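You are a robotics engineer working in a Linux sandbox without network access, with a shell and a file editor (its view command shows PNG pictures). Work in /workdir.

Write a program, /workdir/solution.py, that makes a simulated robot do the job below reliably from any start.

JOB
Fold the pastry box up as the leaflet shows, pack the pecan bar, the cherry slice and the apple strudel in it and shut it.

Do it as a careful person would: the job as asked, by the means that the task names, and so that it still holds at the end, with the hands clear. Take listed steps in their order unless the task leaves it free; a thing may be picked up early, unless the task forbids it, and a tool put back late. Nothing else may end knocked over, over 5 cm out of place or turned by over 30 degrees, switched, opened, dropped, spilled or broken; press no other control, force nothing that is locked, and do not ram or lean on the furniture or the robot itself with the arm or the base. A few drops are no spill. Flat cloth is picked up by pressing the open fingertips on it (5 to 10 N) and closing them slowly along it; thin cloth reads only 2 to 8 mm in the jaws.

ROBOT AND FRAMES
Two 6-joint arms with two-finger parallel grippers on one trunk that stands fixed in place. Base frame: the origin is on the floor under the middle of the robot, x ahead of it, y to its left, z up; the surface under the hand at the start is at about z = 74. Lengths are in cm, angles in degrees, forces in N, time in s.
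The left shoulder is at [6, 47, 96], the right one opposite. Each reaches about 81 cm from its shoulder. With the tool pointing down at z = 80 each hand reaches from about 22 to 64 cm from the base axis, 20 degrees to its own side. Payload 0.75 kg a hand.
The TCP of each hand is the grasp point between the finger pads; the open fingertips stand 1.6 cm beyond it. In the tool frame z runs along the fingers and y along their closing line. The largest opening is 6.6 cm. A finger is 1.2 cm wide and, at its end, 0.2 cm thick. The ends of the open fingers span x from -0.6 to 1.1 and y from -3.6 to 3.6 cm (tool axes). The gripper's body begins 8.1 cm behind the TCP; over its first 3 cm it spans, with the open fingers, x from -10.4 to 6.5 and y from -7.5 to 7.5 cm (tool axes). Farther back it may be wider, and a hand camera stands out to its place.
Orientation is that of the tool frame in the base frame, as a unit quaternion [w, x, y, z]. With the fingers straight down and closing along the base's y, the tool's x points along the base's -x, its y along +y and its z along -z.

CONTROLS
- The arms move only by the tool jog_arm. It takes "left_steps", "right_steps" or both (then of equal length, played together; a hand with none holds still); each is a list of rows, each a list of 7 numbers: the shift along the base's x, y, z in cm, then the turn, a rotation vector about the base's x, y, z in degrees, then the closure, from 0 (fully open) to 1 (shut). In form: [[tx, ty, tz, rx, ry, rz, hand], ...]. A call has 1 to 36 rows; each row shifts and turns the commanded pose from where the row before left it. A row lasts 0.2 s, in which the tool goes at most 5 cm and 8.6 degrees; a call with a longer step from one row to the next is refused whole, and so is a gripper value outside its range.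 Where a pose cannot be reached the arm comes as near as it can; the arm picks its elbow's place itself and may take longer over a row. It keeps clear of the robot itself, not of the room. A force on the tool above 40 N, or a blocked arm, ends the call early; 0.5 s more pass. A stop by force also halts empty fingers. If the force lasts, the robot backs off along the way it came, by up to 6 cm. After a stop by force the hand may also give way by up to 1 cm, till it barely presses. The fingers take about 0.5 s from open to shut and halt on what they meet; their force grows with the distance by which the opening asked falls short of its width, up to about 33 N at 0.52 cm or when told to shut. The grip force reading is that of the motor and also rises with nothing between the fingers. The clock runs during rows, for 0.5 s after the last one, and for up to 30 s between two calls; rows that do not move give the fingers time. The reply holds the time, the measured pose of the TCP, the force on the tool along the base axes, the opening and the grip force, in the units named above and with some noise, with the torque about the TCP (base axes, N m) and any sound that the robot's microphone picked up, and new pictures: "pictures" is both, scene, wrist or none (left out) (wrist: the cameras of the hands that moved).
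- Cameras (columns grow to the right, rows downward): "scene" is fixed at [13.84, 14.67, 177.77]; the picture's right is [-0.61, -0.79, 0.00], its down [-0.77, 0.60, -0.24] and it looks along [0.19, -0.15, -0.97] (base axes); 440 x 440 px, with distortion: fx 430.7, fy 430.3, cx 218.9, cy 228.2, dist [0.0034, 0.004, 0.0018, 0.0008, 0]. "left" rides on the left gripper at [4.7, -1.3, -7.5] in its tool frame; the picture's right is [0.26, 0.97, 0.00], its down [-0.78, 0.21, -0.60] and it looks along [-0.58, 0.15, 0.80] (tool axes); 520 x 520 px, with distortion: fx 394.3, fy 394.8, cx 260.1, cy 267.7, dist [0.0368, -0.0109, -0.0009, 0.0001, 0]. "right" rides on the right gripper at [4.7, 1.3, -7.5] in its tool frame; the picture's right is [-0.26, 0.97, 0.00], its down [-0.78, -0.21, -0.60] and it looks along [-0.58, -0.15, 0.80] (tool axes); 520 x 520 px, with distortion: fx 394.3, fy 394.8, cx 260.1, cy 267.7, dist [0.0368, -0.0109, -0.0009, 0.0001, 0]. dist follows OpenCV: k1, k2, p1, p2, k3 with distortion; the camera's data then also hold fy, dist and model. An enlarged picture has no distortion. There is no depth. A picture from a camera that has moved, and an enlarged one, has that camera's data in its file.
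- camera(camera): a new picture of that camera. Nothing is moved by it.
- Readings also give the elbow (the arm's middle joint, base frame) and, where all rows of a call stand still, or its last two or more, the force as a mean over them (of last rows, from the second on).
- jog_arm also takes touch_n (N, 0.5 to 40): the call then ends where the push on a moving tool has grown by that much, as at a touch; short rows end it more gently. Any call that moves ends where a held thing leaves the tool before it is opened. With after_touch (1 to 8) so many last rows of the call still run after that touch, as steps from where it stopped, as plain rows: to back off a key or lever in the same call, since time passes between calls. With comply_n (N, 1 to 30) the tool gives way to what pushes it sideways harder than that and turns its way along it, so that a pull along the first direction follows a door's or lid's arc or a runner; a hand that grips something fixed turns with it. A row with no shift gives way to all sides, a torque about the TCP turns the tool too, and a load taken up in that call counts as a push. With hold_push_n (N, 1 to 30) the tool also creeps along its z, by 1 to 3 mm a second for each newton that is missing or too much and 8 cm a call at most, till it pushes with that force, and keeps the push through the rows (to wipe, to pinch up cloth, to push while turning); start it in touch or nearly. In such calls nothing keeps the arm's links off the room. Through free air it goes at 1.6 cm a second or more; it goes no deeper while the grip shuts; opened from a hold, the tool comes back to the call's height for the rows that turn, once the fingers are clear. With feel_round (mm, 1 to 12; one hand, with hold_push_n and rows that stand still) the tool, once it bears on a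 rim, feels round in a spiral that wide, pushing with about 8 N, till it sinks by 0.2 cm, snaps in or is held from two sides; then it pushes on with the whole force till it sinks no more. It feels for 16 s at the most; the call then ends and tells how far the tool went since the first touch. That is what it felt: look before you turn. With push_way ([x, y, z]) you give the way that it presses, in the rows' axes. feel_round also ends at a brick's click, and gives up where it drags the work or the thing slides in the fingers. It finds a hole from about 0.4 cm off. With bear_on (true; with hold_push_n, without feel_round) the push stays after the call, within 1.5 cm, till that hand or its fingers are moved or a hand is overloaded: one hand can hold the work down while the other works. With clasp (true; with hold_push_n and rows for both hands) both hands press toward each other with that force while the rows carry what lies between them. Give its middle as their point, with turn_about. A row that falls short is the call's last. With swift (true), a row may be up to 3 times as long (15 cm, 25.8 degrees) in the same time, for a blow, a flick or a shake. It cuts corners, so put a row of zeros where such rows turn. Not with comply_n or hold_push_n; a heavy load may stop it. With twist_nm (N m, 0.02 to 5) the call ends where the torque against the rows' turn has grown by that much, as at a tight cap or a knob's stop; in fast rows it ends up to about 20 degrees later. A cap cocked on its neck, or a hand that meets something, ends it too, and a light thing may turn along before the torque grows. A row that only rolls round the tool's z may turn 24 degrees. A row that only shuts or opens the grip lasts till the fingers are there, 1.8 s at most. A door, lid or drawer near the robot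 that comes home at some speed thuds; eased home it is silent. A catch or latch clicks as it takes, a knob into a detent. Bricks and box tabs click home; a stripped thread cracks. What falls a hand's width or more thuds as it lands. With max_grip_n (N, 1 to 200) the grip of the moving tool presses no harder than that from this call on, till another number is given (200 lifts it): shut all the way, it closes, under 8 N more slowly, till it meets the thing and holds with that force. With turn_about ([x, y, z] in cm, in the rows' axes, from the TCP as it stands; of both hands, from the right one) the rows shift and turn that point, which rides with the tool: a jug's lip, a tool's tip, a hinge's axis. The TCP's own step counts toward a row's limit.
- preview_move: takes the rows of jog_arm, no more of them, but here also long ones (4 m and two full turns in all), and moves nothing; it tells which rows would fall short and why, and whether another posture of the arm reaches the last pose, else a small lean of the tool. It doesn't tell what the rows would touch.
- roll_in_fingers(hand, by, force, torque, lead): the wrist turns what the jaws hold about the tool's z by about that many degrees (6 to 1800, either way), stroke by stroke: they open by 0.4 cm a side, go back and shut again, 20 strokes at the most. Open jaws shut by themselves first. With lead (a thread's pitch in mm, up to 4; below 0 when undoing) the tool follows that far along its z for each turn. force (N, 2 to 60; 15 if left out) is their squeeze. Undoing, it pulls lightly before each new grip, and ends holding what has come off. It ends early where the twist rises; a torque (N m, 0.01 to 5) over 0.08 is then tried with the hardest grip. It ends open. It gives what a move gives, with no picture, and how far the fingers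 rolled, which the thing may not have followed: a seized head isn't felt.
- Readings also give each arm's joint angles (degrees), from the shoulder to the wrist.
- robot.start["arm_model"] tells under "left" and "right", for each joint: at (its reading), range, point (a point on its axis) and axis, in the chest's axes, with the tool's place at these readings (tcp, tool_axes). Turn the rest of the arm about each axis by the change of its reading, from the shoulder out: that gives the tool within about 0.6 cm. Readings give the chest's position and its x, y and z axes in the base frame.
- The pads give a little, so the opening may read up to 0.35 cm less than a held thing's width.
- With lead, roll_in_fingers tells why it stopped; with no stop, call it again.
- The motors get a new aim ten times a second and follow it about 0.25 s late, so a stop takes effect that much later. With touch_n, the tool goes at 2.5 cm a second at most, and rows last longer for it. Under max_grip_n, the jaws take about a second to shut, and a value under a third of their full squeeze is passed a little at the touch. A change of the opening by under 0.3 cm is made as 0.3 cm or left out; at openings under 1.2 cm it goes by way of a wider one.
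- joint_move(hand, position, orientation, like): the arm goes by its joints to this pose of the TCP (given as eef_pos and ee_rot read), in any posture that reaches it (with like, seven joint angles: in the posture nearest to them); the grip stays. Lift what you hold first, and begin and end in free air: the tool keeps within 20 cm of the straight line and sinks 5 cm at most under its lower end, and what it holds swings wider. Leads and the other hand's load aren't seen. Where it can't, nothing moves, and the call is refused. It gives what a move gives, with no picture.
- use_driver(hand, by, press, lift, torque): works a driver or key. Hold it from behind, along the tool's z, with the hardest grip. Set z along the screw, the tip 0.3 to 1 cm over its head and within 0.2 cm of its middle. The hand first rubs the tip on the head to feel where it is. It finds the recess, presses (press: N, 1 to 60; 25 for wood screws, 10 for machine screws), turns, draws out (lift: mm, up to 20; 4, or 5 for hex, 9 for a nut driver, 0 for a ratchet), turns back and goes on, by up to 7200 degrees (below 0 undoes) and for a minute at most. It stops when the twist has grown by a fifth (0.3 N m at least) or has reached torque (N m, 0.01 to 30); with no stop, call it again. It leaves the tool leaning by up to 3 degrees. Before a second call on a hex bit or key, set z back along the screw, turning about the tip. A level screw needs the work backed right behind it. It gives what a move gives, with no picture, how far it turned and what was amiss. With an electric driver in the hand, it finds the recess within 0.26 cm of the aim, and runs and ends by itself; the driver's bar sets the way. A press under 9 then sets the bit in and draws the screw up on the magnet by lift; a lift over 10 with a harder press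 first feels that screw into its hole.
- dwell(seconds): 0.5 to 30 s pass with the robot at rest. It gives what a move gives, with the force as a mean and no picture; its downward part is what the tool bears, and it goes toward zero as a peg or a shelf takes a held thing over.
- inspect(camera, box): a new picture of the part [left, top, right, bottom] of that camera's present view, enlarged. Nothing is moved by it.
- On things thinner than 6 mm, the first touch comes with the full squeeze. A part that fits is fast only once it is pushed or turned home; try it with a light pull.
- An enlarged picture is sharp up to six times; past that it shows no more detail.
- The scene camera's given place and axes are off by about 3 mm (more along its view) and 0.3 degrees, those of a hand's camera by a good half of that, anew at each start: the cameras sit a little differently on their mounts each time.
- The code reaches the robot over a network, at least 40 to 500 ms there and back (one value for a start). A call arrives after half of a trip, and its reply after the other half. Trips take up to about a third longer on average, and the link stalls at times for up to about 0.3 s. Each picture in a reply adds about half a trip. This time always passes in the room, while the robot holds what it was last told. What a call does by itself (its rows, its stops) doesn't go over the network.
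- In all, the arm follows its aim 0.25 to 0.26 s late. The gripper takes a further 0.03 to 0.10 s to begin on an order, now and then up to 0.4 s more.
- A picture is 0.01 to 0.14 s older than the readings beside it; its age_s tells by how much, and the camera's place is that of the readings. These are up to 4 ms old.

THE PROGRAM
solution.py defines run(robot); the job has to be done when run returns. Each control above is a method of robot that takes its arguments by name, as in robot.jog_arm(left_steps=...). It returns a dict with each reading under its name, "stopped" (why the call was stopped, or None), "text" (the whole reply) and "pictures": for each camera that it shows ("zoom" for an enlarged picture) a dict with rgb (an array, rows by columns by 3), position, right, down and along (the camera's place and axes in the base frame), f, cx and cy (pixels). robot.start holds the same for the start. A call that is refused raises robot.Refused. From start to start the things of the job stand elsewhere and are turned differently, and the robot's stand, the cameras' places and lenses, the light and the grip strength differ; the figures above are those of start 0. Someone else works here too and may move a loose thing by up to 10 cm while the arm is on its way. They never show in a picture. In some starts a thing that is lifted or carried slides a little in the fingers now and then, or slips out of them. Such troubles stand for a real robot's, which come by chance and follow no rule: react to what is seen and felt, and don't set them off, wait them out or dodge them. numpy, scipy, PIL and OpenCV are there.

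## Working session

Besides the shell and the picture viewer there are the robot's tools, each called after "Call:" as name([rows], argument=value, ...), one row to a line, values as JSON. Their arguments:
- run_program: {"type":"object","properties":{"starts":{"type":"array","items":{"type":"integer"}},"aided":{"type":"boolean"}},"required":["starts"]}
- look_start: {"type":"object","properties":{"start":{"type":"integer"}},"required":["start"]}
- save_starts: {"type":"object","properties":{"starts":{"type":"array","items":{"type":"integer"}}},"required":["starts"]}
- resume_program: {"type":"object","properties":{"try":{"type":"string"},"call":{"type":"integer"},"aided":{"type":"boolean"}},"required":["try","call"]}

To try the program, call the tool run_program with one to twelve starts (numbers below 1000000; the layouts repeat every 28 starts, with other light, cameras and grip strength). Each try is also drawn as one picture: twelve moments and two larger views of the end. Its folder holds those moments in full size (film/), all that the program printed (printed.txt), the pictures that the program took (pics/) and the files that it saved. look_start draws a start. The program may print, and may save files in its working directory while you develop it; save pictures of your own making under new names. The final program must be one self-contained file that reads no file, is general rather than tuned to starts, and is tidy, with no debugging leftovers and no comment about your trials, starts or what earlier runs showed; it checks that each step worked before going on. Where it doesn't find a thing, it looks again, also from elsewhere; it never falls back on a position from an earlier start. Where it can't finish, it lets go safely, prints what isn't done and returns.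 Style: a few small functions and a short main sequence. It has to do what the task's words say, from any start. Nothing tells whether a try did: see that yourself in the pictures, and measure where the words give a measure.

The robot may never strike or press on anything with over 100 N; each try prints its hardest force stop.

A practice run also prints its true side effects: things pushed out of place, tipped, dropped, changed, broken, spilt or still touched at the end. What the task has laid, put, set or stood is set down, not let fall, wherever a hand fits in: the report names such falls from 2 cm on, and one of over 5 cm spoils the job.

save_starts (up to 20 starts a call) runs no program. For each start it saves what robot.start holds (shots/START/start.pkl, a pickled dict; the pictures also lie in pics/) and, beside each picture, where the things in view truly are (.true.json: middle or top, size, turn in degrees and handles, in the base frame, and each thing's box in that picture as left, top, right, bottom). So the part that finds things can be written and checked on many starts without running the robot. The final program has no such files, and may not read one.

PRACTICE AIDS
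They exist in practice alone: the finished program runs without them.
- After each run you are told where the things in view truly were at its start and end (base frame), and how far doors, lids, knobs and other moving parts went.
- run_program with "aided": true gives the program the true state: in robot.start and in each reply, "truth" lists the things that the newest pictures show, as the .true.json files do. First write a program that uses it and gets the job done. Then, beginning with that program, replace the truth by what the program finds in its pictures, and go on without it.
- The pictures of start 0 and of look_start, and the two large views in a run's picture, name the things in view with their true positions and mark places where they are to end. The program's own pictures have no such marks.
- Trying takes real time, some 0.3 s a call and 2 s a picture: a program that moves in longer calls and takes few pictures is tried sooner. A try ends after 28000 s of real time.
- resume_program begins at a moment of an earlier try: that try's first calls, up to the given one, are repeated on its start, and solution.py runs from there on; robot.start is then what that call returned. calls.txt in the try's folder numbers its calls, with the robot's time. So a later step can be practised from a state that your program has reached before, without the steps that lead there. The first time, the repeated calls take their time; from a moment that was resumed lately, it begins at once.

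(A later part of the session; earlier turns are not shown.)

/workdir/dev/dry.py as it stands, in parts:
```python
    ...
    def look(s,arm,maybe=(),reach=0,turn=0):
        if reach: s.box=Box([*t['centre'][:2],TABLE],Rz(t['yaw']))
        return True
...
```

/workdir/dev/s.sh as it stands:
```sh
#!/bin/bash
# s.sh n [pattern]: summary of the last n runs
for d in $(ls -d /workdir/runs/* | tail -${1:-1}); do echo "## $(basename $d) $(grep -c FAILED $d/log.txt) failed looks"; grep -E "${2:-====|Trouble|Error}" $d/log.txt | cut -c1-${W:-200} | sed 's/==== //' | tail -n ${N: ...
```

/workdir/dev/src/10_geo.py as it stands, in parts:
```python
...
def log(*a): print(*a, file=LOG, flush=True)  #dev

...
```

Call:
run_program(starts=[2,19,4,3,7], aided=true)

```text
start 2: the program ran to its end; ended at 964 s after 482 calls; force stops 0; side effects: none; picture: runs/081_start2/film.png
truly, at the start (base frame, cm): pastry box middle [39.3, 11.8, 74.1], turned -11.0 degrees; pecan bar middle [43.8, -25.0, 75.6], turned 165.0 degrees; pastry box inside top [39.3, 11.9, 74.3], turned -11.0 degrees; cherry slice middle [36.6, -23.2, 75.5], turned 165.0 degrees; apple strudel middle [29.5, -21.4, 75.8], turned 163.0 degrees; baking tray middle [36.6, -23.2, 74.5], turned 166.0 degrees; pastry box left front ear middle [26.7, 2.6, 74.1], turned to -0.0 degrees (shut 90.0, open 0.0); pastry box left side middle [28.8, 13.8, 74.1], turned to 0.0 degrees (shut 90.0, open 0.0); pastry box front wall middle [37.2, 0.8, 74.1], turned to -0.0 degrees (shut 90.0, open 0.0); pastry box wall top middle [36.7, -1.7, 74.1], turned to -0.0 degrees (shut 90.0, open 0.0); pastry box inner wall middle [36.2, -4.2, 74.1], turned to -0.0 degrees (shut 90.0, open 0.0); pastry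 box left back ear middle [31.0, 24.7, 74.1], turned to 0.0 degrees (shut 90.0, open 0.0); pastry box right front ear middle [47.6, -1.5, 74.1], turned to -0.0 degrees (shut 90.0, open 0.0); pastry box back wall middle [41.4, 22.7, 74.1], turned to -0.0 degrees (shut 90.0, open 0.0); pastry box right side middle [49.8, 9.7, 74.1], turned to 0.0 degrees (shut 90.0, open 0.0); pastry box right back ear middle [51.9, 20.7, 74.1], turned to 0.0 degrees (shut 90.0, open 0.0)
truly, at the end (base frame, cm): pastry box middle [38.6, 9.7, 74.2], turned 0.0 degrees; pecan bar middle [43.8, -25.0, 75.6], turned 165.0 degrees; pastry box inside top [38.6, 9.9, 74.3], turned 0.0 degrees; cherry slice middle [36.6, -23.2, 75.5], turned 165.0 degrees; apple strudel middle [29.5, -21.4, 75.8], turned 163.0 degrees; pastry box wall top middle [38.6, 1.1, 78.7], turned to 79.5 degrees (shut 90.0, open 0.0); pastry box right back ear middle [44.5, 18.2, 76.5], turned to 93.5 degrees (shut 90.0, open 0.0); pastry box left back ear middle [32.7, 18.2, 76.5], turned to 93.6 degrees (shut 90.0, open 0.0); pastry box right side middle [47.0, 9.7, 76.4], turned to 88.8 degrees (shut 90.0, open 0.0); pastry box left side middle [30.2, 9.7, 76.4], turned to 88.8 degrees (shut 90.0, open 0.0); pastry box inner wall middle [38.6, 1.5, 76.6], turned to 99.4 degrees (shut 90.0, open 0.0); pastry box front wall middle [38.6, 0.8, 76.4], turned to 89.5 degrees (shut 90.0, open 0.0); pastry box back wall middle [38.6, 20.9, 74.2], turned to -0.1 degrees (shut 90.0, open 0.0); pastry box left front ear middle [33.0, 1.2, 76.5], turned to 89.6 degrees (shut 90.0, open 0.0); baking tray middle [36.6, -23.2, 74.5], turned 166.0 degrees; pastry box lid middle [38.6, 31.6, 74.1], turned to 0.1 degrees (shut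 90.0, open 0.0)
truly, parts that move: pastry box left front ear turns from 90 (shut) to 0 (open) degrees: -0 at the start, -3.9 to 172 on the way, 89.6 at the end; pastry box left side turns from 90 (shut) to 0 (open) degrees: 0 at the start, 0 to 136.4 on the way, 88.8 at the end; pastry box front wall turns from 90 (shut) to 0 (open) degrees: -0 at the start, -0.2 to 91.7 on the way, 89.5 at the end; pastry box wall top turns from 90 (shut) to 0 (open) degrees: -0 at the start, -0 to 79.5 on the way, 79.5 at the end; pastry box inner wall turns from 90 (shut) to 0 (open) degrees: -0 at the start, -0 to 122.5 on the way, 99.4 at the end; pastry box left back ear turns from 90 (shut) to 0 (open) degrees: 0 at the start, -3.9 to 172 on the way, 93.6 at the end; pastry box right front ear turns from 90 (shut) to 0 (open) degrees: -0 at the start, -2.7 to 172 on the way, 89.6 at the end; pastry box back wall turns from 90 (shut) to 0 (open) degrees: -0 at the start, -1.8 to 0.2 on the way, -0.1 at the end

start 19: the program ran to its end; ended at 1379 s after 755 calls; force stops 1, the hardest at 48 N; side effects: none; picture: runs/081_start19/film.png
truly, at the start (base frame, cm): pastry box middle [36.5, 18.1, 74.1], turned -6.0 degrees; pecan bar middle [35.0, -9.5, 75.6], turned -15.0 degrees; pastry box inside top [36.5, 18.2, 74.3], turned -6.0 degrees; cherry slice middle [42.2, -11.4, 75.5], turned -15.0 degrees; apple strudel middle [49.4, -13.2, 75.8], turned -17.0 degrees; baking tray middle [42.2, -11.4, 74.5], turned -15.0 degrees; pastry box inner wall middle [34.9, 1.8, 74.1], turned to -0.0 degrees (shut 90.0, open 0.0); pastry box wall top middle [35.1, 4.4, 74.1], turned to -0.0 degrees (shut 90.0, open 0.0); pastry box right front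 ear middle [45.9, 5.6, 74.1], turned to -0.0 degrees (shut 90.0, open 0.0); pastry box left side middle [25.9, 19.1, 74.1], turned to 0.0 degrees (shut 90.0, open 0.0); pastry box front wall middle [35.4, 6.9, 74.1], turned to -0.0 degrees (shut 90.0, open 0.0); pastry box left front ear middle [24.7, 7.8, 74.1], turned to -0.0 degrees (shut 90.0, open 0.0); pastry box back wall middle [37.6, 29.2, 74.1], turned to -0.0 degrees (shut 90.0, open 0.0); pastry box right side middle [47.1, 17.0, 74.1], turned to 0.0 degrees (shut 90.0, open 0.0); pastry box left back ear middle [27.0, 30.2, 74.1], turned to 0.0 degrees (shut 90.0, open 0.0); pastry box right back ear middle [48.2, 28.1, 74.1], turned to 0.0 degrees (shut 90.0, open 0.0)
truly, at the end (base frame, cm): pastry box middle [41.4, 2.9, 74.1], turned -9.0 degrees; pecan bar middle [34.5, -12.8, 75.6], turned -10.0 degrees; pastry box inside top [41.4, 3.0, 74.3], turned -9.0 degrees; cherry slice middle [41.7, -14.1, 75.5], turned -10.0 degrees; apple strudel middle [49.0, -15.3, 75.8], turned -12.0 degrees; pastry box lid flap middle [46.4, 34.0, 75.4], turned to 43.5 degrees (shut 90.0, open 0.0); pastry box lid middle [44.8, 24.4, 74.1], turned to -0.0 degrees (shut 90.0, open 0.0); pastry box right lid wing middle [54.4, 23.2, 74.2], turned to 0.1 degrees (shut 90.0, open 0.0); pastry box left lid wing middle [35.3, 26.3, 74.2], turned to 0.1 degrees (shut 90.0, open 0.0); pastry box back wall middle [43.1, 13.9, 74.1], turned to -0.0 degrees (shut 90.0, open 0.0); pastry box right back ear middle [48.5, 10.3, 76.4], turned to 92.9 degrees (shut 90.0, open 0.0); pastry box left back ear middle [36.9, 12.1, 76.4], turned to 93.9 degrees (shut 90.0, open 0.0); baking tray middle [41.7, -14.5, 74.5], turned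 -9.0 degrees; pastry box right side middle [49.7, 1.5, 76.4], turned to 88.8 degrees (shut 90.0, open 0.0); box leaflet middle [75.6, 11.0, 87.3], turned -76.0 degrees; pastry box left side middle [33.1, 4.2, 76.4], turned to 89.5 degrees (shut 90.0, open 0.0)
truly, parts that move: pastry box inner wall turns from 90 (shut) to 0 (open) degrees: -0 at the start, -0 to 122.2 on the way, 94.9 at the end; pastry box wall top turns from 90 (shut) to 0 (open) degrees: -0 at the start, -0.1 to 84.2 on the way, 84.2 at the end; pastry box right front ear turns from 90 (shut) to 0 (open) degrees: -0 at the start, -0 to 172 on the way, 89.6 at the end; pastry box left side turns from 90 (shut) to 0 (open) degrees: 0 at the start, 0 to 135.8 on the way, 89.5 at the end; pastry box front wall turns from 90 (shut) to 0 (open) degrees: -0 at the start, -0.2 to 92.3 on the way, 89.4 at the end; pastry box left front ear turns from 90 (shut) to 0 (open) degrees: -0 at the start, -2.7 to 172 on the way, 89.6 at the end; pastry box back wall turns from 90 (shut) to 0 (open) degrees: -0 at the start, -1.8 to 0.4 on the way, -0 at the end; pastry box right side turns from 90 (shut) to 0 (open) degrees: 0 at the start, 0 to 129.5 on the way, 88.8 at the end

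start 4: the program ran to its end; ended at 1210 s after 668 calls; force stops 0; side effects: none; picture: runs/081_start4/film.png
truly, at the start (base frame, cm): pastry box middle [31.2, 8.5, 74.1], turned -6.0 degrees; pecan bar middle [42.4, -25.1, 75.6], turned 4.0 degrees; pastry box inside top [31.2, 8.7, 74.3], turned -6.0 degrees; cherry slice middle [49.8, -24.6, 75.5], turned 4.0 degrees; apple strudel middle [57.2, -24.0, 75.8], turned 2.0 degrees; baking tray middle [49.8, -24.6, 74.5], turned 4.0 degrees; pastry box right side middle [41.8, 7.4, 74.1], turned to 0.0 degrees (shut 90.0, open 0.0); pastry box front wall middle [30.1, -2.6, 74.1], turned to -0.0 degrees (shut 90.0, open 0.0); pastry box back wall middle [32.4, 19.6, 74.1], turned to -0.0 degrees (shut 90.0, open 0.0); pastry box right front ear middle [40.7, -4.0, 74.1], turned to -0.0 degrees (shut 90.0, open 0.0); pastry box right back ear middle [43.0, 18.5, 74.1], turned to 0.0 degrees (shut 90.0, open 0.0); pastry box wall top middle [29.8, -5.2, 74.1], turned to -0.0 degrees (shut 90.0, open 0.0); pastry box left side middle [20.6, 9.6, 74.1], turned to 0.0 degrees (shut 90.0, open 0.0); pastry box inner wall middle [29.6, -7.7, 74.1], turned to -0.0 degrees (shut 90.0, open 0.0); pastry box left back ear middle [21.8, 20.6, 74.1], turned to 0.0 degrees (shut 90.0, open 0.0); pastry box left front ear middle [19.5, -1.8, 74.1], turned to -0.0 degrees (shut 90.0, open 0.0)
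truly, at the end (base frame, cm): pecan bar middle [42.4, -25.1, 75.6], turned 4.0 degrees; cherry slice middle [49.8, -24.6, 75.5], turned 4.0 degrees; apple strudel middle [57.2, -24.0, 75.8], turned 2.0 degrees; pastry box lid flap middle [40.8, 28.8, 75.1], turned to 32.8 degrees (shut 90.0, open 0.0); pastry box lid middle [41.1, 18.9, 74.1], turned to 0.0 degrees (shut 90.0, open 0.0); pastry box right lid wing middle [50.8, 19.6, 74.2], turned to 0.2 degrees (shut 90.0, open 0.0); pastry box left lid wing middle [31.5, 18.8, 74.2], turned to 0.1 degrees (shut 90.0, open 0.0); pastry box back wall middle [41.6, 8.3, 74.2], turned to -0.0 degrees (shut 90.0, open 0.0); box leaflet middle [70.3, 12.9, 87.3], turned -81.0 degrees; baking tray middle [49.8, -24.6, 74.5], turned 4.0 degrees; yellow t-shirt middle [51.0, 70.2, 76.2], its own corners (two of the hem, then the upper outer ends) [[53.3, 65.1, 74.3], [50.4, 70.6, 74.2], [57.2, 73.4, 74.1], [39.5, 65.8, 74.1]], the middle of its top edge [47.5, 74.7, 74.2], 22% lying open
truly, parts that move: pastry box right side turns from 90 (shut) to 0 (open) degrees: 0 at the start, 0 to 133.1 on the way, 89.6 at the end; pastry box front wall turns from 90 (shut) to 0 (open) degrees: -0 at the start, -0.1 to 90.6 on the way, 89.4 at the end; pastry box back wall turns from 90 (shut) to 0 (open) degrees: -0 at the start, -1.5 to 0.4 on the way, -0 at the end; pastry box right front ear turns from 90 (shut) to 0 (open) degrees: -0 at the start, -0 to 172 on the way, 89.6 at the end; pastry box right back ear turns from 90 (shut) to 0 (open) degrees: 0 at the start, 0 to 172 on the way, 93.5 at the end; pastry box wall top turns from 90 (shut) to 0 (open) degrees: -0 at the start, -0.6 to 93.9 on the way, 93.5 at the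 end; pastry box left side turns from 90 (shut) to 0 (open) degrees: 0 at the start, 0 to 135.7 on the way, 89.6 at the end; pastry box inner wall turns from 90 (shut) to 0 (open) degrees: -0 at the start, -0 to 123.5 on the way, 85.4 at the end

start 3: the program ran to its end; ended at 1303 s after 740 calls; force stops 15, the hardest at 45 N; side effects: none; picture: runs/081_start3/film.png
truly, at the start (base frame, cm): pastry box middle [40.9, 9.1, 74.1], turned -43.0 degrees; pecan bar middle [57.4, -26.8, 75.6], turned -139.0 degrees; pastry box inside top [41.0, 9.2, 74.3], turned -43.0 degrees; cherry slice middle [51.9, -31.7, 75.5], turned -139.0 degrees; apple strudel middle [46.3, -36.6, 75.8], turned -141.0 degrees; pastry box wall top middle [31.5, -0.9, 74.1], turned to -0.0 degrees (shut 90.0, open 0.0); pastry box inner wall middle [29.7, -2.8, 74.1], turned to -0.0 degrees (shut 90.0, open 0.0); pastry box front wall middle [33.3, 1.0, 74.1], turned to -0.0 degrees (shut 90.0, open 0.0); pastry box left front ear middle [25.3, 8.1, 74.1], turned to -0.0 degrees (shut 90.0, open 0.0); pastry box right front ear middle [40.8, -6.5, 74.1], turned to -0.0 degrees (shut 90.0, open 0.0); pastry box left side middle [33.2, 16.4, 74.1], turned to 0.0 degrees (shut 90.0, open 0.0); pastry box right side middle [48.7, 1.8, 74.1], turned to 0.0 degrees (shut 90.0, open 0.0); baking tray middle [51.9, -31.7, 74.5], turned -138.0 degrees; pastry box back wall middle [48.6, 17.2, 74.1], turned to -0.0 degrees (shut 90.0, open 0.0); pastry box left back ear middle [40.8, 24.5, 74.1], turned to 0.0 degrees (shut 90.0, open 0.0); pastry box right back ear middle [56.3, 9.9, 74.1], turned to 0.0 degrees (shut 90.0, open 0.0)
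truly, at the end (base frame, cm): pastry box middle [41.9, -1.4, 74.2], turned 1.0 degrees; pecan bar middle [57.4, -26.8, 75.6], turned -139.0 degrees; cherry slice middle [51.9, -31.7, 75.5], turned -139.0 degrees; apple strudel middle [46.3, -36.6, 75.8], turned -141.0 degrees; pastry box lid flap middle [41.2, 30.2, 75.2], turned to 36.7 degrees (shut 90.0, open 0.0); pastry box lid middle [41.4, 20.4, 74.1], turned to 0.0 degrees (shut 90.0, open 0.0); pastry box right lid wing middle [51.1, 20.9, 74.2], turned to 0.1 degrees (shut 90.0, open 0.0); pastry box left lid wing middle [31.7, 20.5, 74.2], turned to 0.1 degrees (shut 90.0, open 0.0); pastry box back wall middle [41.7, 9.8, 74.2], turned to -0.0 degrees (shut 90.0, open 0.0); pastry box right back ear middle [47.6, 7.2, 76.4], turned to 92.3 degrees (shut 90.0, open 0.0); pastry box left back ear middle [35.8, 6.8, 76.4], turned to 94.1 degrees (shut 90.0, open 0.0); baking tray middle [51.9, -31.7, 74.5], turned -138.0 degrees; pastry box front wall middle [42.1, -10.3, 76.4], turned to 89.4 degrees (shut 90.0, open 0.0); pastry box right side middle [50.3, -1.2, 76.4], turned to 89.1 degrees (shut 90.0, open 0.0); yellow t-shirt middle [61.0, 70.2, 76.2], its own corners (two of the hem, then the upper outer ends) [[63.3, 65.1, 74.3], [60.4, 70.6, 74.2], [67.2, 73.4, 74.1], [49.5, 65.8, 74.1]], the middle of its top edge [57.5, 74.7, 74.2], 22% lying open
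truly, parts that move: pastry box wall top turns from 90 (shut) to 0 (open) degrees: -0 at the start, -0.1 to 90.7 on the way, 89.9 at the end; pastry box inner wall turns from 90 (shut) to 0 (open) degrees: -0 at the start, -0 to 128.8 on the way, 89.1 at the end; pastry box front wall turns from 90 (shut) to 0 (open) degrees: -0 at the start, -0.1 to 96.5 on the way, 89.4 at the end; pastry box left front ear turns from 90 (shut) to 0 (open) degrees: -0 at the start, -1.3 to 172 on the way, 89.6 at the end; pastry box right front ear turns from 90 (shut) to 0 (open) degrees: -0 at the start, -0 to 172 on the way, 89.6 at the end; pastry box left side turns from 90 (shut) to 0 (open) degrees: 0 at the start, 0 to 134.7 on the way, 89.2 at the end; pastry box right side turns from 90 (shut) to 0 (open) degrees: 0 at the start, 0 to 127.2 on the way, 89.1 at the end; pastry box back wall turns from 90 (shut) to 0 (open) degrees: -0 at the start, -1.5 to 0.1 on the way, -0 at the end

start 7: the program ran to its end; ended at 1341 s after 735 calls; force stops 2, the hardest at 50 N; side effects: none; picture: runs/081_start7/film.png
truly, at the start (base frame, cm): pastry box middle [50.9, 16.6, 74.1], turned 3.0 degrees; pecan bar middle [55.7, -25.0, 75.6], turned 57.0 degrees; pastry box inside top [50.9, 16.8, 74.3], turned 3.0 degrees; cherry slice middle [59.7, -18.8, 75.5], turned 57.0 degrees; apple strudel middle [63.7, -12.6, 75.8], turned 55.0 degrees; pastry box left side middle [40.2, 15.9, 74.1], turned to 0.0 degrees (shut 90.0, open 0.0); pastry box left front ear middle [40.9, 4.5, 74.1], turned to -0.0 degrees (shut 90.0, open 0.0); pastry box left back ear middle [39.6, 27.0, 74.1], turned to 0.0 degrees (shut 90.0, open 0.0); pastry box front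 wall middle [51.6, 5.4, 74.1], turned to -0.0 degrees (shut 90.0, open 0.0); pastry box wall top middle [51.7, 2.8, 74.1], turned to -0.0 degrees (shut 90.0, open 0.0); pastry box inner wall middle [51.9, 0.3, 74.1], turned to -0.0 degrees (shut 90.0, open 0.0); pastry box back wall middle [50.2, 27.7, 74.1], turned to -0.0 degrees (shut 90.0, open 0.0); baking tray middle [59.7, -18.8, 74.5], turned 57.0 degrees; pastry box left lid wing middle [39.9, 38.1, 74.1], turned to 0.0 degrees (shut 90.0, open 0.0); pastry box right side middle [61.5, 17.2, 74.1], turned to 0.0 degrees (shut 90.0, open 0.0); pastry box right front ear middle [62.2, 5.8, 74.1], turned to -0.0 degrees (shut 90.0, open 0.0)
truly, at the end (base frame, cm): pastry box middle [42.6, 3.0, 74.2], turned -1.0 degrees; pecan bar middle [55.7, -25.0, 75.6], turned 57.0 degrees; pastry box inside top [42.6, 3.2, 74.3], turned -1.0 degrees; cherry slice middle [59.7, -18.8, 75.5], turned 57.0 degrees; apple strudel middle [63.7, -12.6, 75.8], turned 55.0 degrees; pastry box left lid wing middle [33.5, 25.3, 74.7], turned to 19.3 degrees (shut 90.0, open 0.0); pastry box lid flap middle [43.3, 33.3, 76.0], turned to 86.4 degrees (shut 90.0, open 0.0); pastry box lid middle [43.1, 24.8, 74.1], turned to 0.0 degrees (shut 90.0, open 0.0); pastry box left back ear middle [36.9, 11.5, 76.4], turned to 93.5 degrees (shut 90.0, open 0.0); pastry box back wall middle [42.8, 14.2, 74.1], turned to -0.0 degrees (shut 90.0, open 0.0); pastry box right lid wing middle [52.8, 24.9, 74.2], turned to 0.1 degrees (shut 90.0, open 0.0); pastry box right back ear middle [48.6, 11.2, 76.4], turned to 93.9 degrees (shut 90.0, open 0.0); pastry box left side middle [34.1, 3.2, 76.4], turned to 89.4 degrees (shut 90.0, open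 0.0); pastry box wall top middle [42.4, -5.6, 78.6], turned to 91.4 degrees (shut 90.0, open 0.0); pastry box inner wall middle [42.4, -5.2, 76.4], turned to 87.7 degrees (shut 90.0, open 0.0); pastry box right side middle [51.0, 2.8, 76.4], turned to 89.4 degrees (shut 90.0, open 0.0)
truly, parts that move: pastry box left side turns from 90 (shut) to 0 (open) degrees: 0 at the start, 0 to 133.8 on the way, 89.4 at the end; pastry box left front ear turns from 90 (shut) to 0 (open) degrees: -0 at the start, -0.1 to 172 on the way, 89.6 at the end; pastry box left back ear turns from 90 (shut) to 0 (open) degrees: 0 at the start, 0 to 172 on the way, 93.5 at the end; pastry box front wall turns from 90 (shut) to 0 (open) degrees: -0 at the start, -0.2 to 93.5 on the way, 89.4 at the end; pastry box wall top turns from 90 (shut) to 0 (open) degrees: -0 at the start, -1.2 to 92.4 on the way, 91.4 at the end; pastry box inner wall turns from 90 (shut) to 0 (open) degrees: -0 at the start, -0 to 122 on the way, 87.7 at the end; pastry box back wall turns from 90 (shut) to 0 (open) degrees: -0 at the start, -1.2 to 0.1 on the way, -0 at the end; pastry box left lid wing turns from 90 (shut) to 0 (open) degrees: 0 at the start, 0 to 40.3 on the way, 19.3 at the end
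```

```bash
cd /workdir/dev; N=9 W=190 ./s.sh 5 '==== (fold_fr|cr|pack|shut|end)|Trouble:|Error'
```

```text
## 081_start19 0 failed looks
fold_front call 452 t=922.9 front=89.4 top=84.2 inner=94.8 left=89.7 LFE=89.6 LBE=94.4 right=88.9 RFE=89.6 RBE=93.5 @39.8,12.9,2
<run_path>.Trouble: the flap panel does not stay up
end call 755 t 1378.1 front=89.4 top=84.2 inner=94.9 flap=43.5 left=89.5 LFE=89.6 LBE=93.9 right=88.8 RFE=89.6 RBE=92.9 @41.4,2.9,-9
## 081_start2 0 failed looks
fold_front call 431 t=860.5 front=89.5 top=79.5 inner=99.4 left=88.8 LFE=89.6 LBE=93.6 right=88.8 RFE=89.6 RBE=93.5 @38.6,9.7,0
<run_path>.Trouble: the box does not come to where it is needed
end call 482 t 963.9 front=89.5 top=79.5 inner=99.4 left=88.8 LFE=89.6 LBE=93.6 right=88.8 RFE=89.6 RBE=93.5 @38.6,9.7,0
## 081_start3 0 failed looks
fold_front call 509 t=979.0 front=89.4 top=90.0 inner=89.1 left=89.3 LFE=89.6 LBE=94.6 right=89.3 RFE=89.6 RBE=92.8 @39.2,9.4,1
<run_path>.Trouble: the flap panel does not stay up
end call 740 t 1302.3 front=89.4 top=89.9 inner=89.1 flap=36.7 left=89.2 LFE=89.6 LBE=94.1 right=89.1 RFE=89.6 RBE=92.3 @41.9,-1.4,1
## 081_start4 0 failed looks
fold_front call 428 t=853.8 front=89.4 top=93.7 inner=85.4 left=89.8 LFE=89.6 LBE=94.4 right=89.8 RFE=89.6 RBE=94.1 @39.1,9.2,0
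<run_path>.Trouble: the flap panel does not stay up
end call 668 t 1209.5 front=89.4 top=93.5 inner=85.4 flap=32.8 left=89.6 LFE=89.6 LBE=93.9 right=89.6 RFE=89.6 RBE=93.5 @42.0,-2.9,2
## 081_start7 0 failed looks
fold_front call 472 t=938.1 front=89.4 top=91.5 inner=87.6 left=89.6 LFE=89.6 LBE=93.6 right=89.6 RFE=89.6 RBE=94.1 @38.7,9.4,-1
<run_path>.Trouble: the left hand cannot reach
end call 735 t 1340.7 front=89.4 top=91.4 inner=87.7 flap=86.4 left=89.4 LFE=89.6 LBE=93.5 LW=19.3 right=89.4 RFE=89.6 RBE=93.9 @42.6,3.0,-1
```

```bash
cd /workdir/dev; cat > lk.sh <<'E'
#!/bin/bash
# lk.sh run from: the looks of a run from a mark on, in short
awk "/==== $2/,/${3:-XXXX}/" /workdir/runs/$1/log.txt | grep -vE '^ *[0-9]+[lr] ' | grep -E "look|expect|felt|spot" | sed -E 's/\[[-0-9, ]*\] step \[[^]]*\]//; s/(top|inner)=[-0-9]+±[0-9]+\([0-9]+\) ?//g; s/look[0-9]+ //' | cut -c1-130 | paste -sd' ' | sed 's/   expect/\nexp/g; s/  */ /g'
E
chmod +x lk.sh; for r in 081_start4 081_start7 081_start2; do echo $r; ./lk.sh $r fold_front | head -12; done
```

```text
081_start4
431 q=0.64 202 err [-0.5 0. 0.2] 443 q=0.62 195 err [-0.5 -0. 0.1] 446 q=0.70 36 err [-0.6 -0. 0.2] 
exp flap 20 470 q=0.78 38 err [-0.6 -0.2 0.1] flap=2±7(14) 
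exp flap 15 492 q=0.75 37 err [-0.6 -0.3 -0.7] flap=3±7(20) 
exp flap 16 512 q=0.73 44 err [-0.2 -0.5 0.2] flap=1±6(27) 
exp flap 1 529 q=0.70 44 err [-0.2 -0.5 0.2] flap=1±5(28) 
exp flap 1 545 q=0.72 45 err [-0.1 -0.6 0.3] flap=1±5(29) 
exp flap 1 561 q=0.72 46 err [-0.1 -0.6 -0.7] flap=1±5(30) 
exp flap 1 577 q=0.71 44 err [-0.1 -0.5 -0.5] flap=1±5(31) 
exp flap 1 594 q=0.71 45 err [-0. -0.6 -0.4] flap=1±5(31) 
exp flap 1 613 q=0.72 45 err [-0. -0.7 -0.3] flap=1±5(31) 
exp flap 1 630 q=0.71 45 err [-0. -0.7 -0.2] flap=1±5(32) 
exp flap 1 649 q=0.70 45 err [-0.1 -0.6 0. ] flap=2±5(33) 
081_start7
475 q=0.58 175 err [0.1 0.4 0.6] 487 q=0.62 184 err [ 0.1 0.3 -0.1] 490 q=0.71 37 err [0.1 0.2 0. ] 
exp flap 14 511 q=0.75 47 err [0.1 0.2 0.1] flap=10±5(14) 
exp flap 32 535 q=0.52 38 err [-0.1 0.3 0.3] flap=39±2(35) 
exp flap 98 558 q=0.69 53 err [0.2 0.2 0.7] 561 q=0.63 33 err [0. 0.3 0.4] 
exp left wing 20 588 q=0.65 41 err [-1.1 0.1 0.4] LW=3±7(18) 
exp left wing 3 612 q=0.64 40 err [-1.2 0.1 0.4] LW=3±6(19) 
exp left wing 3 628 q=0.59 39 err [-1.3 1.3 0.1] LW=4±6(19) 
exp left wing 4 651 q=0.59 40 err [-1.4 3. 0.2] LW=3±6(19) 
exp left wing 3 674 q=0.57 38 err [-1.5 4.5 0.2] LW=3±6(19) 
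exp left wing 3 697 q=0.59 40 err [-1.6 5.8 0.2] LW=2±6(19) 
exp left wing 2 720 q=0.56 39 err [-1.7 7.6 0.3] flap=93±1(83) LW=2±6(19) 
exp left wing 2 735 q=0.57 40 err [-2. 9.4 1.2] flap=93±1(86) LW=3±6(19)
081_start2
434 q=0.64 208 err [0.3 0. 0.1] 446 q=0.63 175 err [ 0.4 -0. 0.2] 458 q=0.63 177 err [ 0.4 -0. 0.2] 470 q=0.62 171 err [ 0.4 -0.1 0.2] 482 q=0.63 171 err [ 0.4 -0.1 0.2] 
```

```bash
cd /workdir/runs; awk '/==== fold_front/,0' 081_start2/log.txt | cut -c1-130 | sed -n 2,30p
```

```text
432l -1.9,0.0,22.2 e0.6,-3.1,2.7 F-9,12,-4 w0.29/0   
433l -1.9,-0.1,22.2 e0.5,-3.2,2.7 F-0,0,2 w6.59/0   
434   look26 q=0.64 208 [206, 208, 208, 208] step [-0.  -0.  -0.4  0.2 -0.1  0. ] err [0.3 0.  0.1] top=90±1(80) inner=90±1(99)
435l -8.0,0.3,15.1 e0.3,-2.6,2.7 F5,-9,-1 w6.59/0   
436l -8.2,0.4,13.8 e0.2,-2.5,2.9 F1,-1,2 w6.59/0   
437l -8.5,0.8,6.0 e-0.1,-2.2,3.0 F1,0,4 w3.89/0   
438l -8.5,0.8,5.9 e-0.1,-2.1,3.0 F-0,-0,4 w0.00/7   
439l -8.6,1.0,6.0 e-0.2,-2.0,2.6 F1,-2,-6 w0.00/8   
440l -5.8,-5.1,6.1 e0.0,-2.4,2.8 F-5,9,1 w0.00/8   
441l -5.8,-5.2,6.1 e0.0,-2.4,2.8 F-4,7,1 w4.00/0   
442l -5.8,-5.2,6.1 e0.0,-2.4,2.8 F-5,6,1 w4.00/0   
443l -5.6,-5.5,14.6 e0.3,-2.8,2.3 F2,-1,-5 w4.00/0   
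444l -2.7,9.8,24.2 e0.4,-3.3,2.7 F-10,11,-4 w4.00/0   
445l -2.7,9.8,24.2 e0.4,-3.3,2.7 F-5,5,-0 w6.60/0   
446   look27 q=0.63 175 [11, 175, 96, 97] step [ 0.1  0.1  0.1 -2.5  5.7  0. ] err [ 0.4 -0.   0.2] top=90±1(80) inner=90±1(99)
447l -8.1,0.4,14.9 e0.3,-2.6,2.5 F6,-10,-1 w6.60/0   
448l -8.2,0.4,13.7 e0.1,-2.5,2.8 F0,-1,3 w6.60/0   
449l -8.5,0.7,6.0 e-0.1,-2.3,3.0 F-0,-1,3 w4.00/0   
450l -8.4,0.8,5.7 e-0.0,-2.2,2.7 F-0,0,2 w0.07/0   
451l -8.5,0.9,6.0 e-0.1,-2.1,2.7 F1,-2,-5 w0.07/0   
452l -5.8,-5.0,6.1 e0.2,-2.4,2.8 F-5,9,2 w0.07/0   
453l -5.8,-5.1,6.1 e0.1,-2.4,2.8 F-5,10,1 w3.96/0   
454l -5.8,-5.1,6.1 e0.1,-2.4,2.8 F-4,8,1 w3.96/0   
455l -5.6,-5.5,14.6 e0.3,-2.8,2.3 F0,-2,-5 w3.96/0   
456l -2.7,9.7,24.1 e0.4,-3.3,2.7 F-11,11,-5 w3.96/0   
457l -2.7,9.7,24.2 e0.5,-3.3,2.7 F-9,11,-4 w6.57/0   
458   look28 q=0.63 177 [12, 177, 111, 98] step [ 0.1  0.1  0.2 -2.5  5.7  0. ] err [ 0.4 -0.   0.2] top=90±1(80) inner=90±1(99)
459l -8.1,0.4,15.1 e0.3,-2.6,2.8 F6,-9,-1 w6.57/0   
460l -8.3,0.5,14.0 e0.1,-2.4,3.0 F1,-2,3 w6.57/0   
```

```bash
cd /workdir/dev; wc -l src/*; cat src/30_arm.py
```

```text
  123 src/10_geo.py
  321 src/20_vis.py
   52 src/25_pastry.py
  253 src/30_arm.py
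  201 src/40_fold.py
  140 src/50_crease.py
  182 src/60_walls.py
   80 src/70_pack.py
   73 src/75_lid.py
   78 src/78_main.py
   74 src/90_dev.py
 1577 total
# ---------------------------------------------------------------- the arms
OPEN = 6.6
FRICTION = np.array([0.08, 0.68, 0.38, 0.15, 0.2, 0.15])
GIVE = np.array([0.7, 0.19, 0.19, 0.9, 0.13, 2.0])


class Arm:
    """Moves one hand in true poses: makes up for its joints' offsets, sag and friction."""

    def __init__(self, cell, hand):
        self.cell, self.hand = cell, hand
        self.errors = np.zeros(12)
        self.grip = 0.0
        self.forget_aim()

    def read(self, name):
        return np.array(self.cell.reply[f'{self.hand}_{name}'], float)

    def read_pose(self):
        return self.read('eef_pos'), Rotation.from_quat(np.roll(self.read('ee_rot'), -1)).as_matrix()

    def read_joints(self):
        return ik(self.hand, *self.read_pose())

    def forget_aim(self):
        """After a stop the robot holds the hand where it is, by an aim that can only be guessed."""
        self.q, self.load, self.way, self.trim = self.read_joints(), np.zeros(3), np.zeros(6), np.zeros(6)
        self.sent, self.guessed = self.aim(self.q), True

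    def true(self, q):
        p, R = fk(self.hand, q + self.errors[:6])
        return p + self.errors[6:9], R

    def pose(self):
        return self.true(self.read_joints())

    def tip(self):
        """Where the point between the fingertips is, in the box's frame."""
        p, R = self.pose()
        return self.cell.in_box_frame(p + R @ fingertip())

    def goal(self):
        return self.true(self.q)

    def joints(self, p, R):
        return ik(self.hand, p - self.errors[6:9], R) - self.errors[:6]

    def leeway(self, *poses):
        return min(leeway(self.joints(p, R)) for p, R in poses)

    def aim(self, q):
        """The pose to ask for so that the joints come to rest at q, pushing with the load."""
        self.way = np.clip(self.way + (q - self.q) / 0.2, -1, 1)
        self.q = q
        elbow, _, tcp, _ = chain(self.hand, q)
        sag = np.zeros(6)
        sag[1:3] = -0.023 * np.hypot(*(tcp - SHOULDER[self.hand])[:2]), -0.012 * np.hypot(*(tcp - elbow)[:2])
        push = GIVE * (self.load @ jacobian(self.hand, q)[3:]) * 1.8 / np.pi if self.load.any() else 0
        return fk(self.hand, np.clip(q + sag + push + FRICTION * self.way + self.trim, *LIMITS.T))

    def rows(self, q):
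        p, R = self.aim(q)
        shift, spin = p - self.sent[0], rvec(R @ self.sent[1].T)
        n = int(max(np.linalg.norm(shift) / 4.9, np.linalg.norm(spin) / 8.5)) + 1
        self.sent = p, R
        return [[float(x) for x in (*shift / n, *spin / n, self.grip)]] * n

    def follow(self, poses, step=3.0, turn=6.0, rest=0, **options):
        """Straight through the poses; a pose may have a new opening as its third entry."""
        path, (p, R), grip = [], self.goal(), self.grip
        for pose in poses:
            shift, spin = pose[0] - p, rvec(pose[1] @ R.T)
            new_grip = float(np.clip(1 - pose[2] / OPEN, 0, 1)) if len(pose) > 2 else grip
            n = int(max(np.linalg.norm(shift) / step, np.linalg.norm(spin) / turn)) + 1
            path += [(self.joints(p + t * shift, rv(t * spin) @ R), grip + t * (new_grip - grip))
                     for t in np.arange(1, n + 1) / n]
            p, R, grip = pose[0], pose[1], new_grip
        return self.play(path + path[-1:] * rest, **options)

    def play(self, path, load=None, **options):
        """Runs (joints, grip) pairs while the load goes to a new one. Tells whether the arm got through."""
        if min(leeway(q) for q, _ in path) < -1:
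            raise Trouble(f'the {self.hand} hand cannot reach')
        loads = np.linspace(self.load, self.load if load is None else load, len(path) + 1)[1:]
        rows = []
        for (q, self.grip), self.load in zip(path, loads):
            rows += self.rows(q)
        for start in range(0, len(rows), 36):
            reply = self.cell.call('jog_arm', **{self.hand + '_steps': rows[start:start + 36]}, pictures='none', **options)
            self.cell.trace(self)  #dev
            if reply['stopped'] or 'out of reach' in reply['text']:
                self.forget_aim()
                if reply['stopped']:
                    self.other().recover()
                return False
        return True

    def other(self):
        return self.cell.left if self.hand == 'right' else self.cell.right

    def recover(self):
        """A stop takes the aim from both arms: takes up this one's push again."""
        load = self.load
        self.forget_aim()
        if load.any():
            self.push(load)

    def move(self, p, R, **options):
        return self.follow([(p, R)], **options)

    def swing(self, p, R):
        """A long way through free air, the wrist going round the way that its joints allow."""
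        self.wake()
        start, end = self.q, self.joints(p, R)
        p0 = self.goal()[0]
        n = int(max(np.linalg.norm(p - p0) / 3.2, np.abs(end - start)[[0, 3, 4, 5]].sum() / 7)) + 1
        path = []
        for t in np.arange(1, n + 1) / n:
            q = start + t * (end - start)
            straight = self.joints(p0 + t * (p - p0), self.true(q)[1])
            path.append((straight if leeway(straight) > 0 else q, self.grip))
        return self.play(path)

    def settle(self, within=0.15, tries=3):
        """Takes out what the hand is still off its goal, in free air."""
        for _ in range(tries):
            (p, R), (p0, R0) = self.pose(), self.goal()
            if np.linalg.norm(p - p0) < within and np.linalg.norm(rvec(R @ R0.T)) < 4 * within:
                break
            miss = self.q - self.read_joints()
            wrong = np.abs(miss) > 0.06
            self.trim = np.clip(self.trim + np.where(miss * self.way > 0.5 * np.abs(miss), miss, 0.4 * miss) * wrong, -1.5, 1.5)
            self.way = np.where(wrong, np.sign(miss), self.way)
            self.play([(self.q, self.grip)])

    def set_opening(self, opening, rest=2, **options):
        self.grip = float(np.clip(1 - opening / OPEN, 0, 1))
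        return self.play([(self.q, self.grip)] * (1 + rest), **options)

    def push(self, load):
        """Stays where it is and pushes with this force."""
        return self.play([(self.q, self.grip)] * (1 + int(np.linalg.norm(load - self.load) / 4)), load=load)

    def firmer(self, force):
        """The load that brings the downward push that is felt nearer to this force."""
        down = 0.65 * (force - self.read('contact_force')[2]) - self.load[2]
        return np.array([*self.load[:2], -np.clip(down, force - 9, force + 12)])

    def wake(self):
        """In free air, replaces a guessed aim by a known one."""
        if not self.guessed:
            return
        p, R = self.aim(self.q)
        self.cell.call('joint_move', hand=self.hand, position=p.tolist(),
                       orientation=np.roll(Rotation.from_matrix(R).as_quat(), 1).tolist())
        self.sent, self.guessed = (p, R), False

    def view(self):
        """A new picture from this hand's camera, placed where the camera truly is."""
        picture = self.cell.call('camera', camera=self.hand)['pictures'][self.hand]
        return self.placed(picture)

    def placed(self, picture):
        (p0, R0), (p, R) = self.read_pose(), self.pose()
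        eye = p + R @ (R0.T @ (picture['position'] - p0) + self.errors[9:])
        axes = R @ R0.T @ np.column_stack([picture['right'], picture['down'], picture['along']])
        return View(picture, eye, axes, (p, R), self.read('opening'))


class Cell:
    """The robot, and one estimate (a Kalman filter) of both arms' errors and the box's state."""
    ERRORS = {'left': slice(0, 12), 'right': slice(12, 24)}
    BOX = 24

    def __init__(self, robot):
        self.robot, self.reply, self.clicks = robot, robot.start, 0
        self.wood = self.tray = None
        self.calls, self.truth, self.verbose, self.shots = 0, {}, 0, []  #dev
        self.take_truth()  #dev
        self.left, self.right = Arm(self, 'left'), Arm(self, 'right')
        self.box = Box([40, 12, TABLE], np.eye(3))
        arm = [1, 0.6, 0.6, 2.8, 2.5, 2.8, 0.6, 0.4, 0.3, 0.15, 0.15, 0.15]
        self.cov = np.diag(np.array(arm * 2 + [9, 9, 25] + [0.1] * len(CREASES)) ** 2)

    def call(self, name, **arguments):
        try:
            reply = getattr(self.robot, name)(**arguments)
        except self.robot.Refused as refusal:
            raise Trouble(f'{name} was refused: {refusal}')
        self.reply = {**self.reply, **reply}
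        self.clicks += 'click' in reply['text']
        self.calls += 1; self.take_truth(); self.snap()  #dev
        return reply

    def doubt(self, shift=0.0, turn=0.0, **creases):
        """Notes that the box may have been moved, and its creases bent, by about so much."""
        spread = [shift, shift, turn] + [creases.get(name.replace(' ', '_'), 0) for name in CREASES]
        self.cov[self.BOX:, self.BOX:] += np.diag(np.square(spread))

    def expect(self, name, angle, spread):
        """Notes where a crease should be now."""
        i = self.BOX + 3 + CREASES.index(name)
        self.cov[i] = self.cov[:, i] = 0
        self.box.angles[name], self.cov[i, i] = angle, spread ** 2

    def spread(self, name):
        return np.sqrt(self.cov.diagonal()[self.BOX + 3 + CREASES.index(name)])

    def look(self, arm, maybe=(), reach=0, turn=0):
        """Fits the box to a picture from the hand's camera. Tells whether it was found there.

        maybe lists other angles that its creases may have. With reach and turn it is sought
        that far from where it was thought to be."""
        view = arm.view()
        p, R = arm.pose()
        cov, found = self.cov.copy(), []
        if reach:
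            place = slice(self.BOX, self.BOX + 3)
            cov[place] = cov[:, place] = 0
            cov[place, place] = np.diag(np.square([2.5, 2.5, 6]))
        places = candidates(view, self.box, reach, turn) if reach else [self.box]
        for box in [place.bent(angles) for place in places for angles in ({}, *maybe)]:
            A = np.zeros((6 + len(CREASES), len(cov)))
            A[:6, self.ERRORS[arm.hand]] = -np.hstack(
                [jacobian(arm.hand, arm.read_joints()), np.eye(6)[:, 3:], np.vstack([0 * R, R])])
            A[3:5, self.BOX:self.BOX + 2] = np.eye(2)
            A[:6, self.BOX + 2] = [*UP, *np.cross(UP, p - box.p) * np.pi / 180]
            A[6:, self.BOX + 3:] = np.eye(len(CREASES))
            prior = A @ cov @ A.T + np.diag(np.square([0.25] * 3 + [0.06] * 3 + [0.3] * len(CREASES)))
            found.append((*fit(view, box, p, prior), box, A, prior))
        score, step, posterior, quality, box, A, prior = max(found, key=lambda f: f[0])
        self.shot(view, box.stepped(step, p), quality)  #dev
        if quality < 0.38:
            log('   look FAILED', round(quality, 2), view.scores)  #dev
            return False
        self.box, self.cov = box, cov
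        gain = self.cov @ A.T @ np.linalg.inv(prior)
        change = gain @ step
        self.cov = self.cov - gain @ (prior - posterior) @ gain.T
        for other in (self.left, self.right):
            other.errors += change[self.ERRORS[other.hand]]
        x, y, yaw, *angles = change[self.BOX:]
        self.box = self.box.stepped(np.array([0, 0, yaw, x, y, 0, *angles]), self.box.p)
        self.compare(f'look{len(self.shots) - 1} q={quality:.2f} {round(score)} {view.scores} step {step[:6].round(1)}')  #dev
        return True

    def at(self, *xyz):
        return self.box.point(xyz)

    def in_box_frame(self, point):
        return (point - self.box.p) @ self.box.R
```

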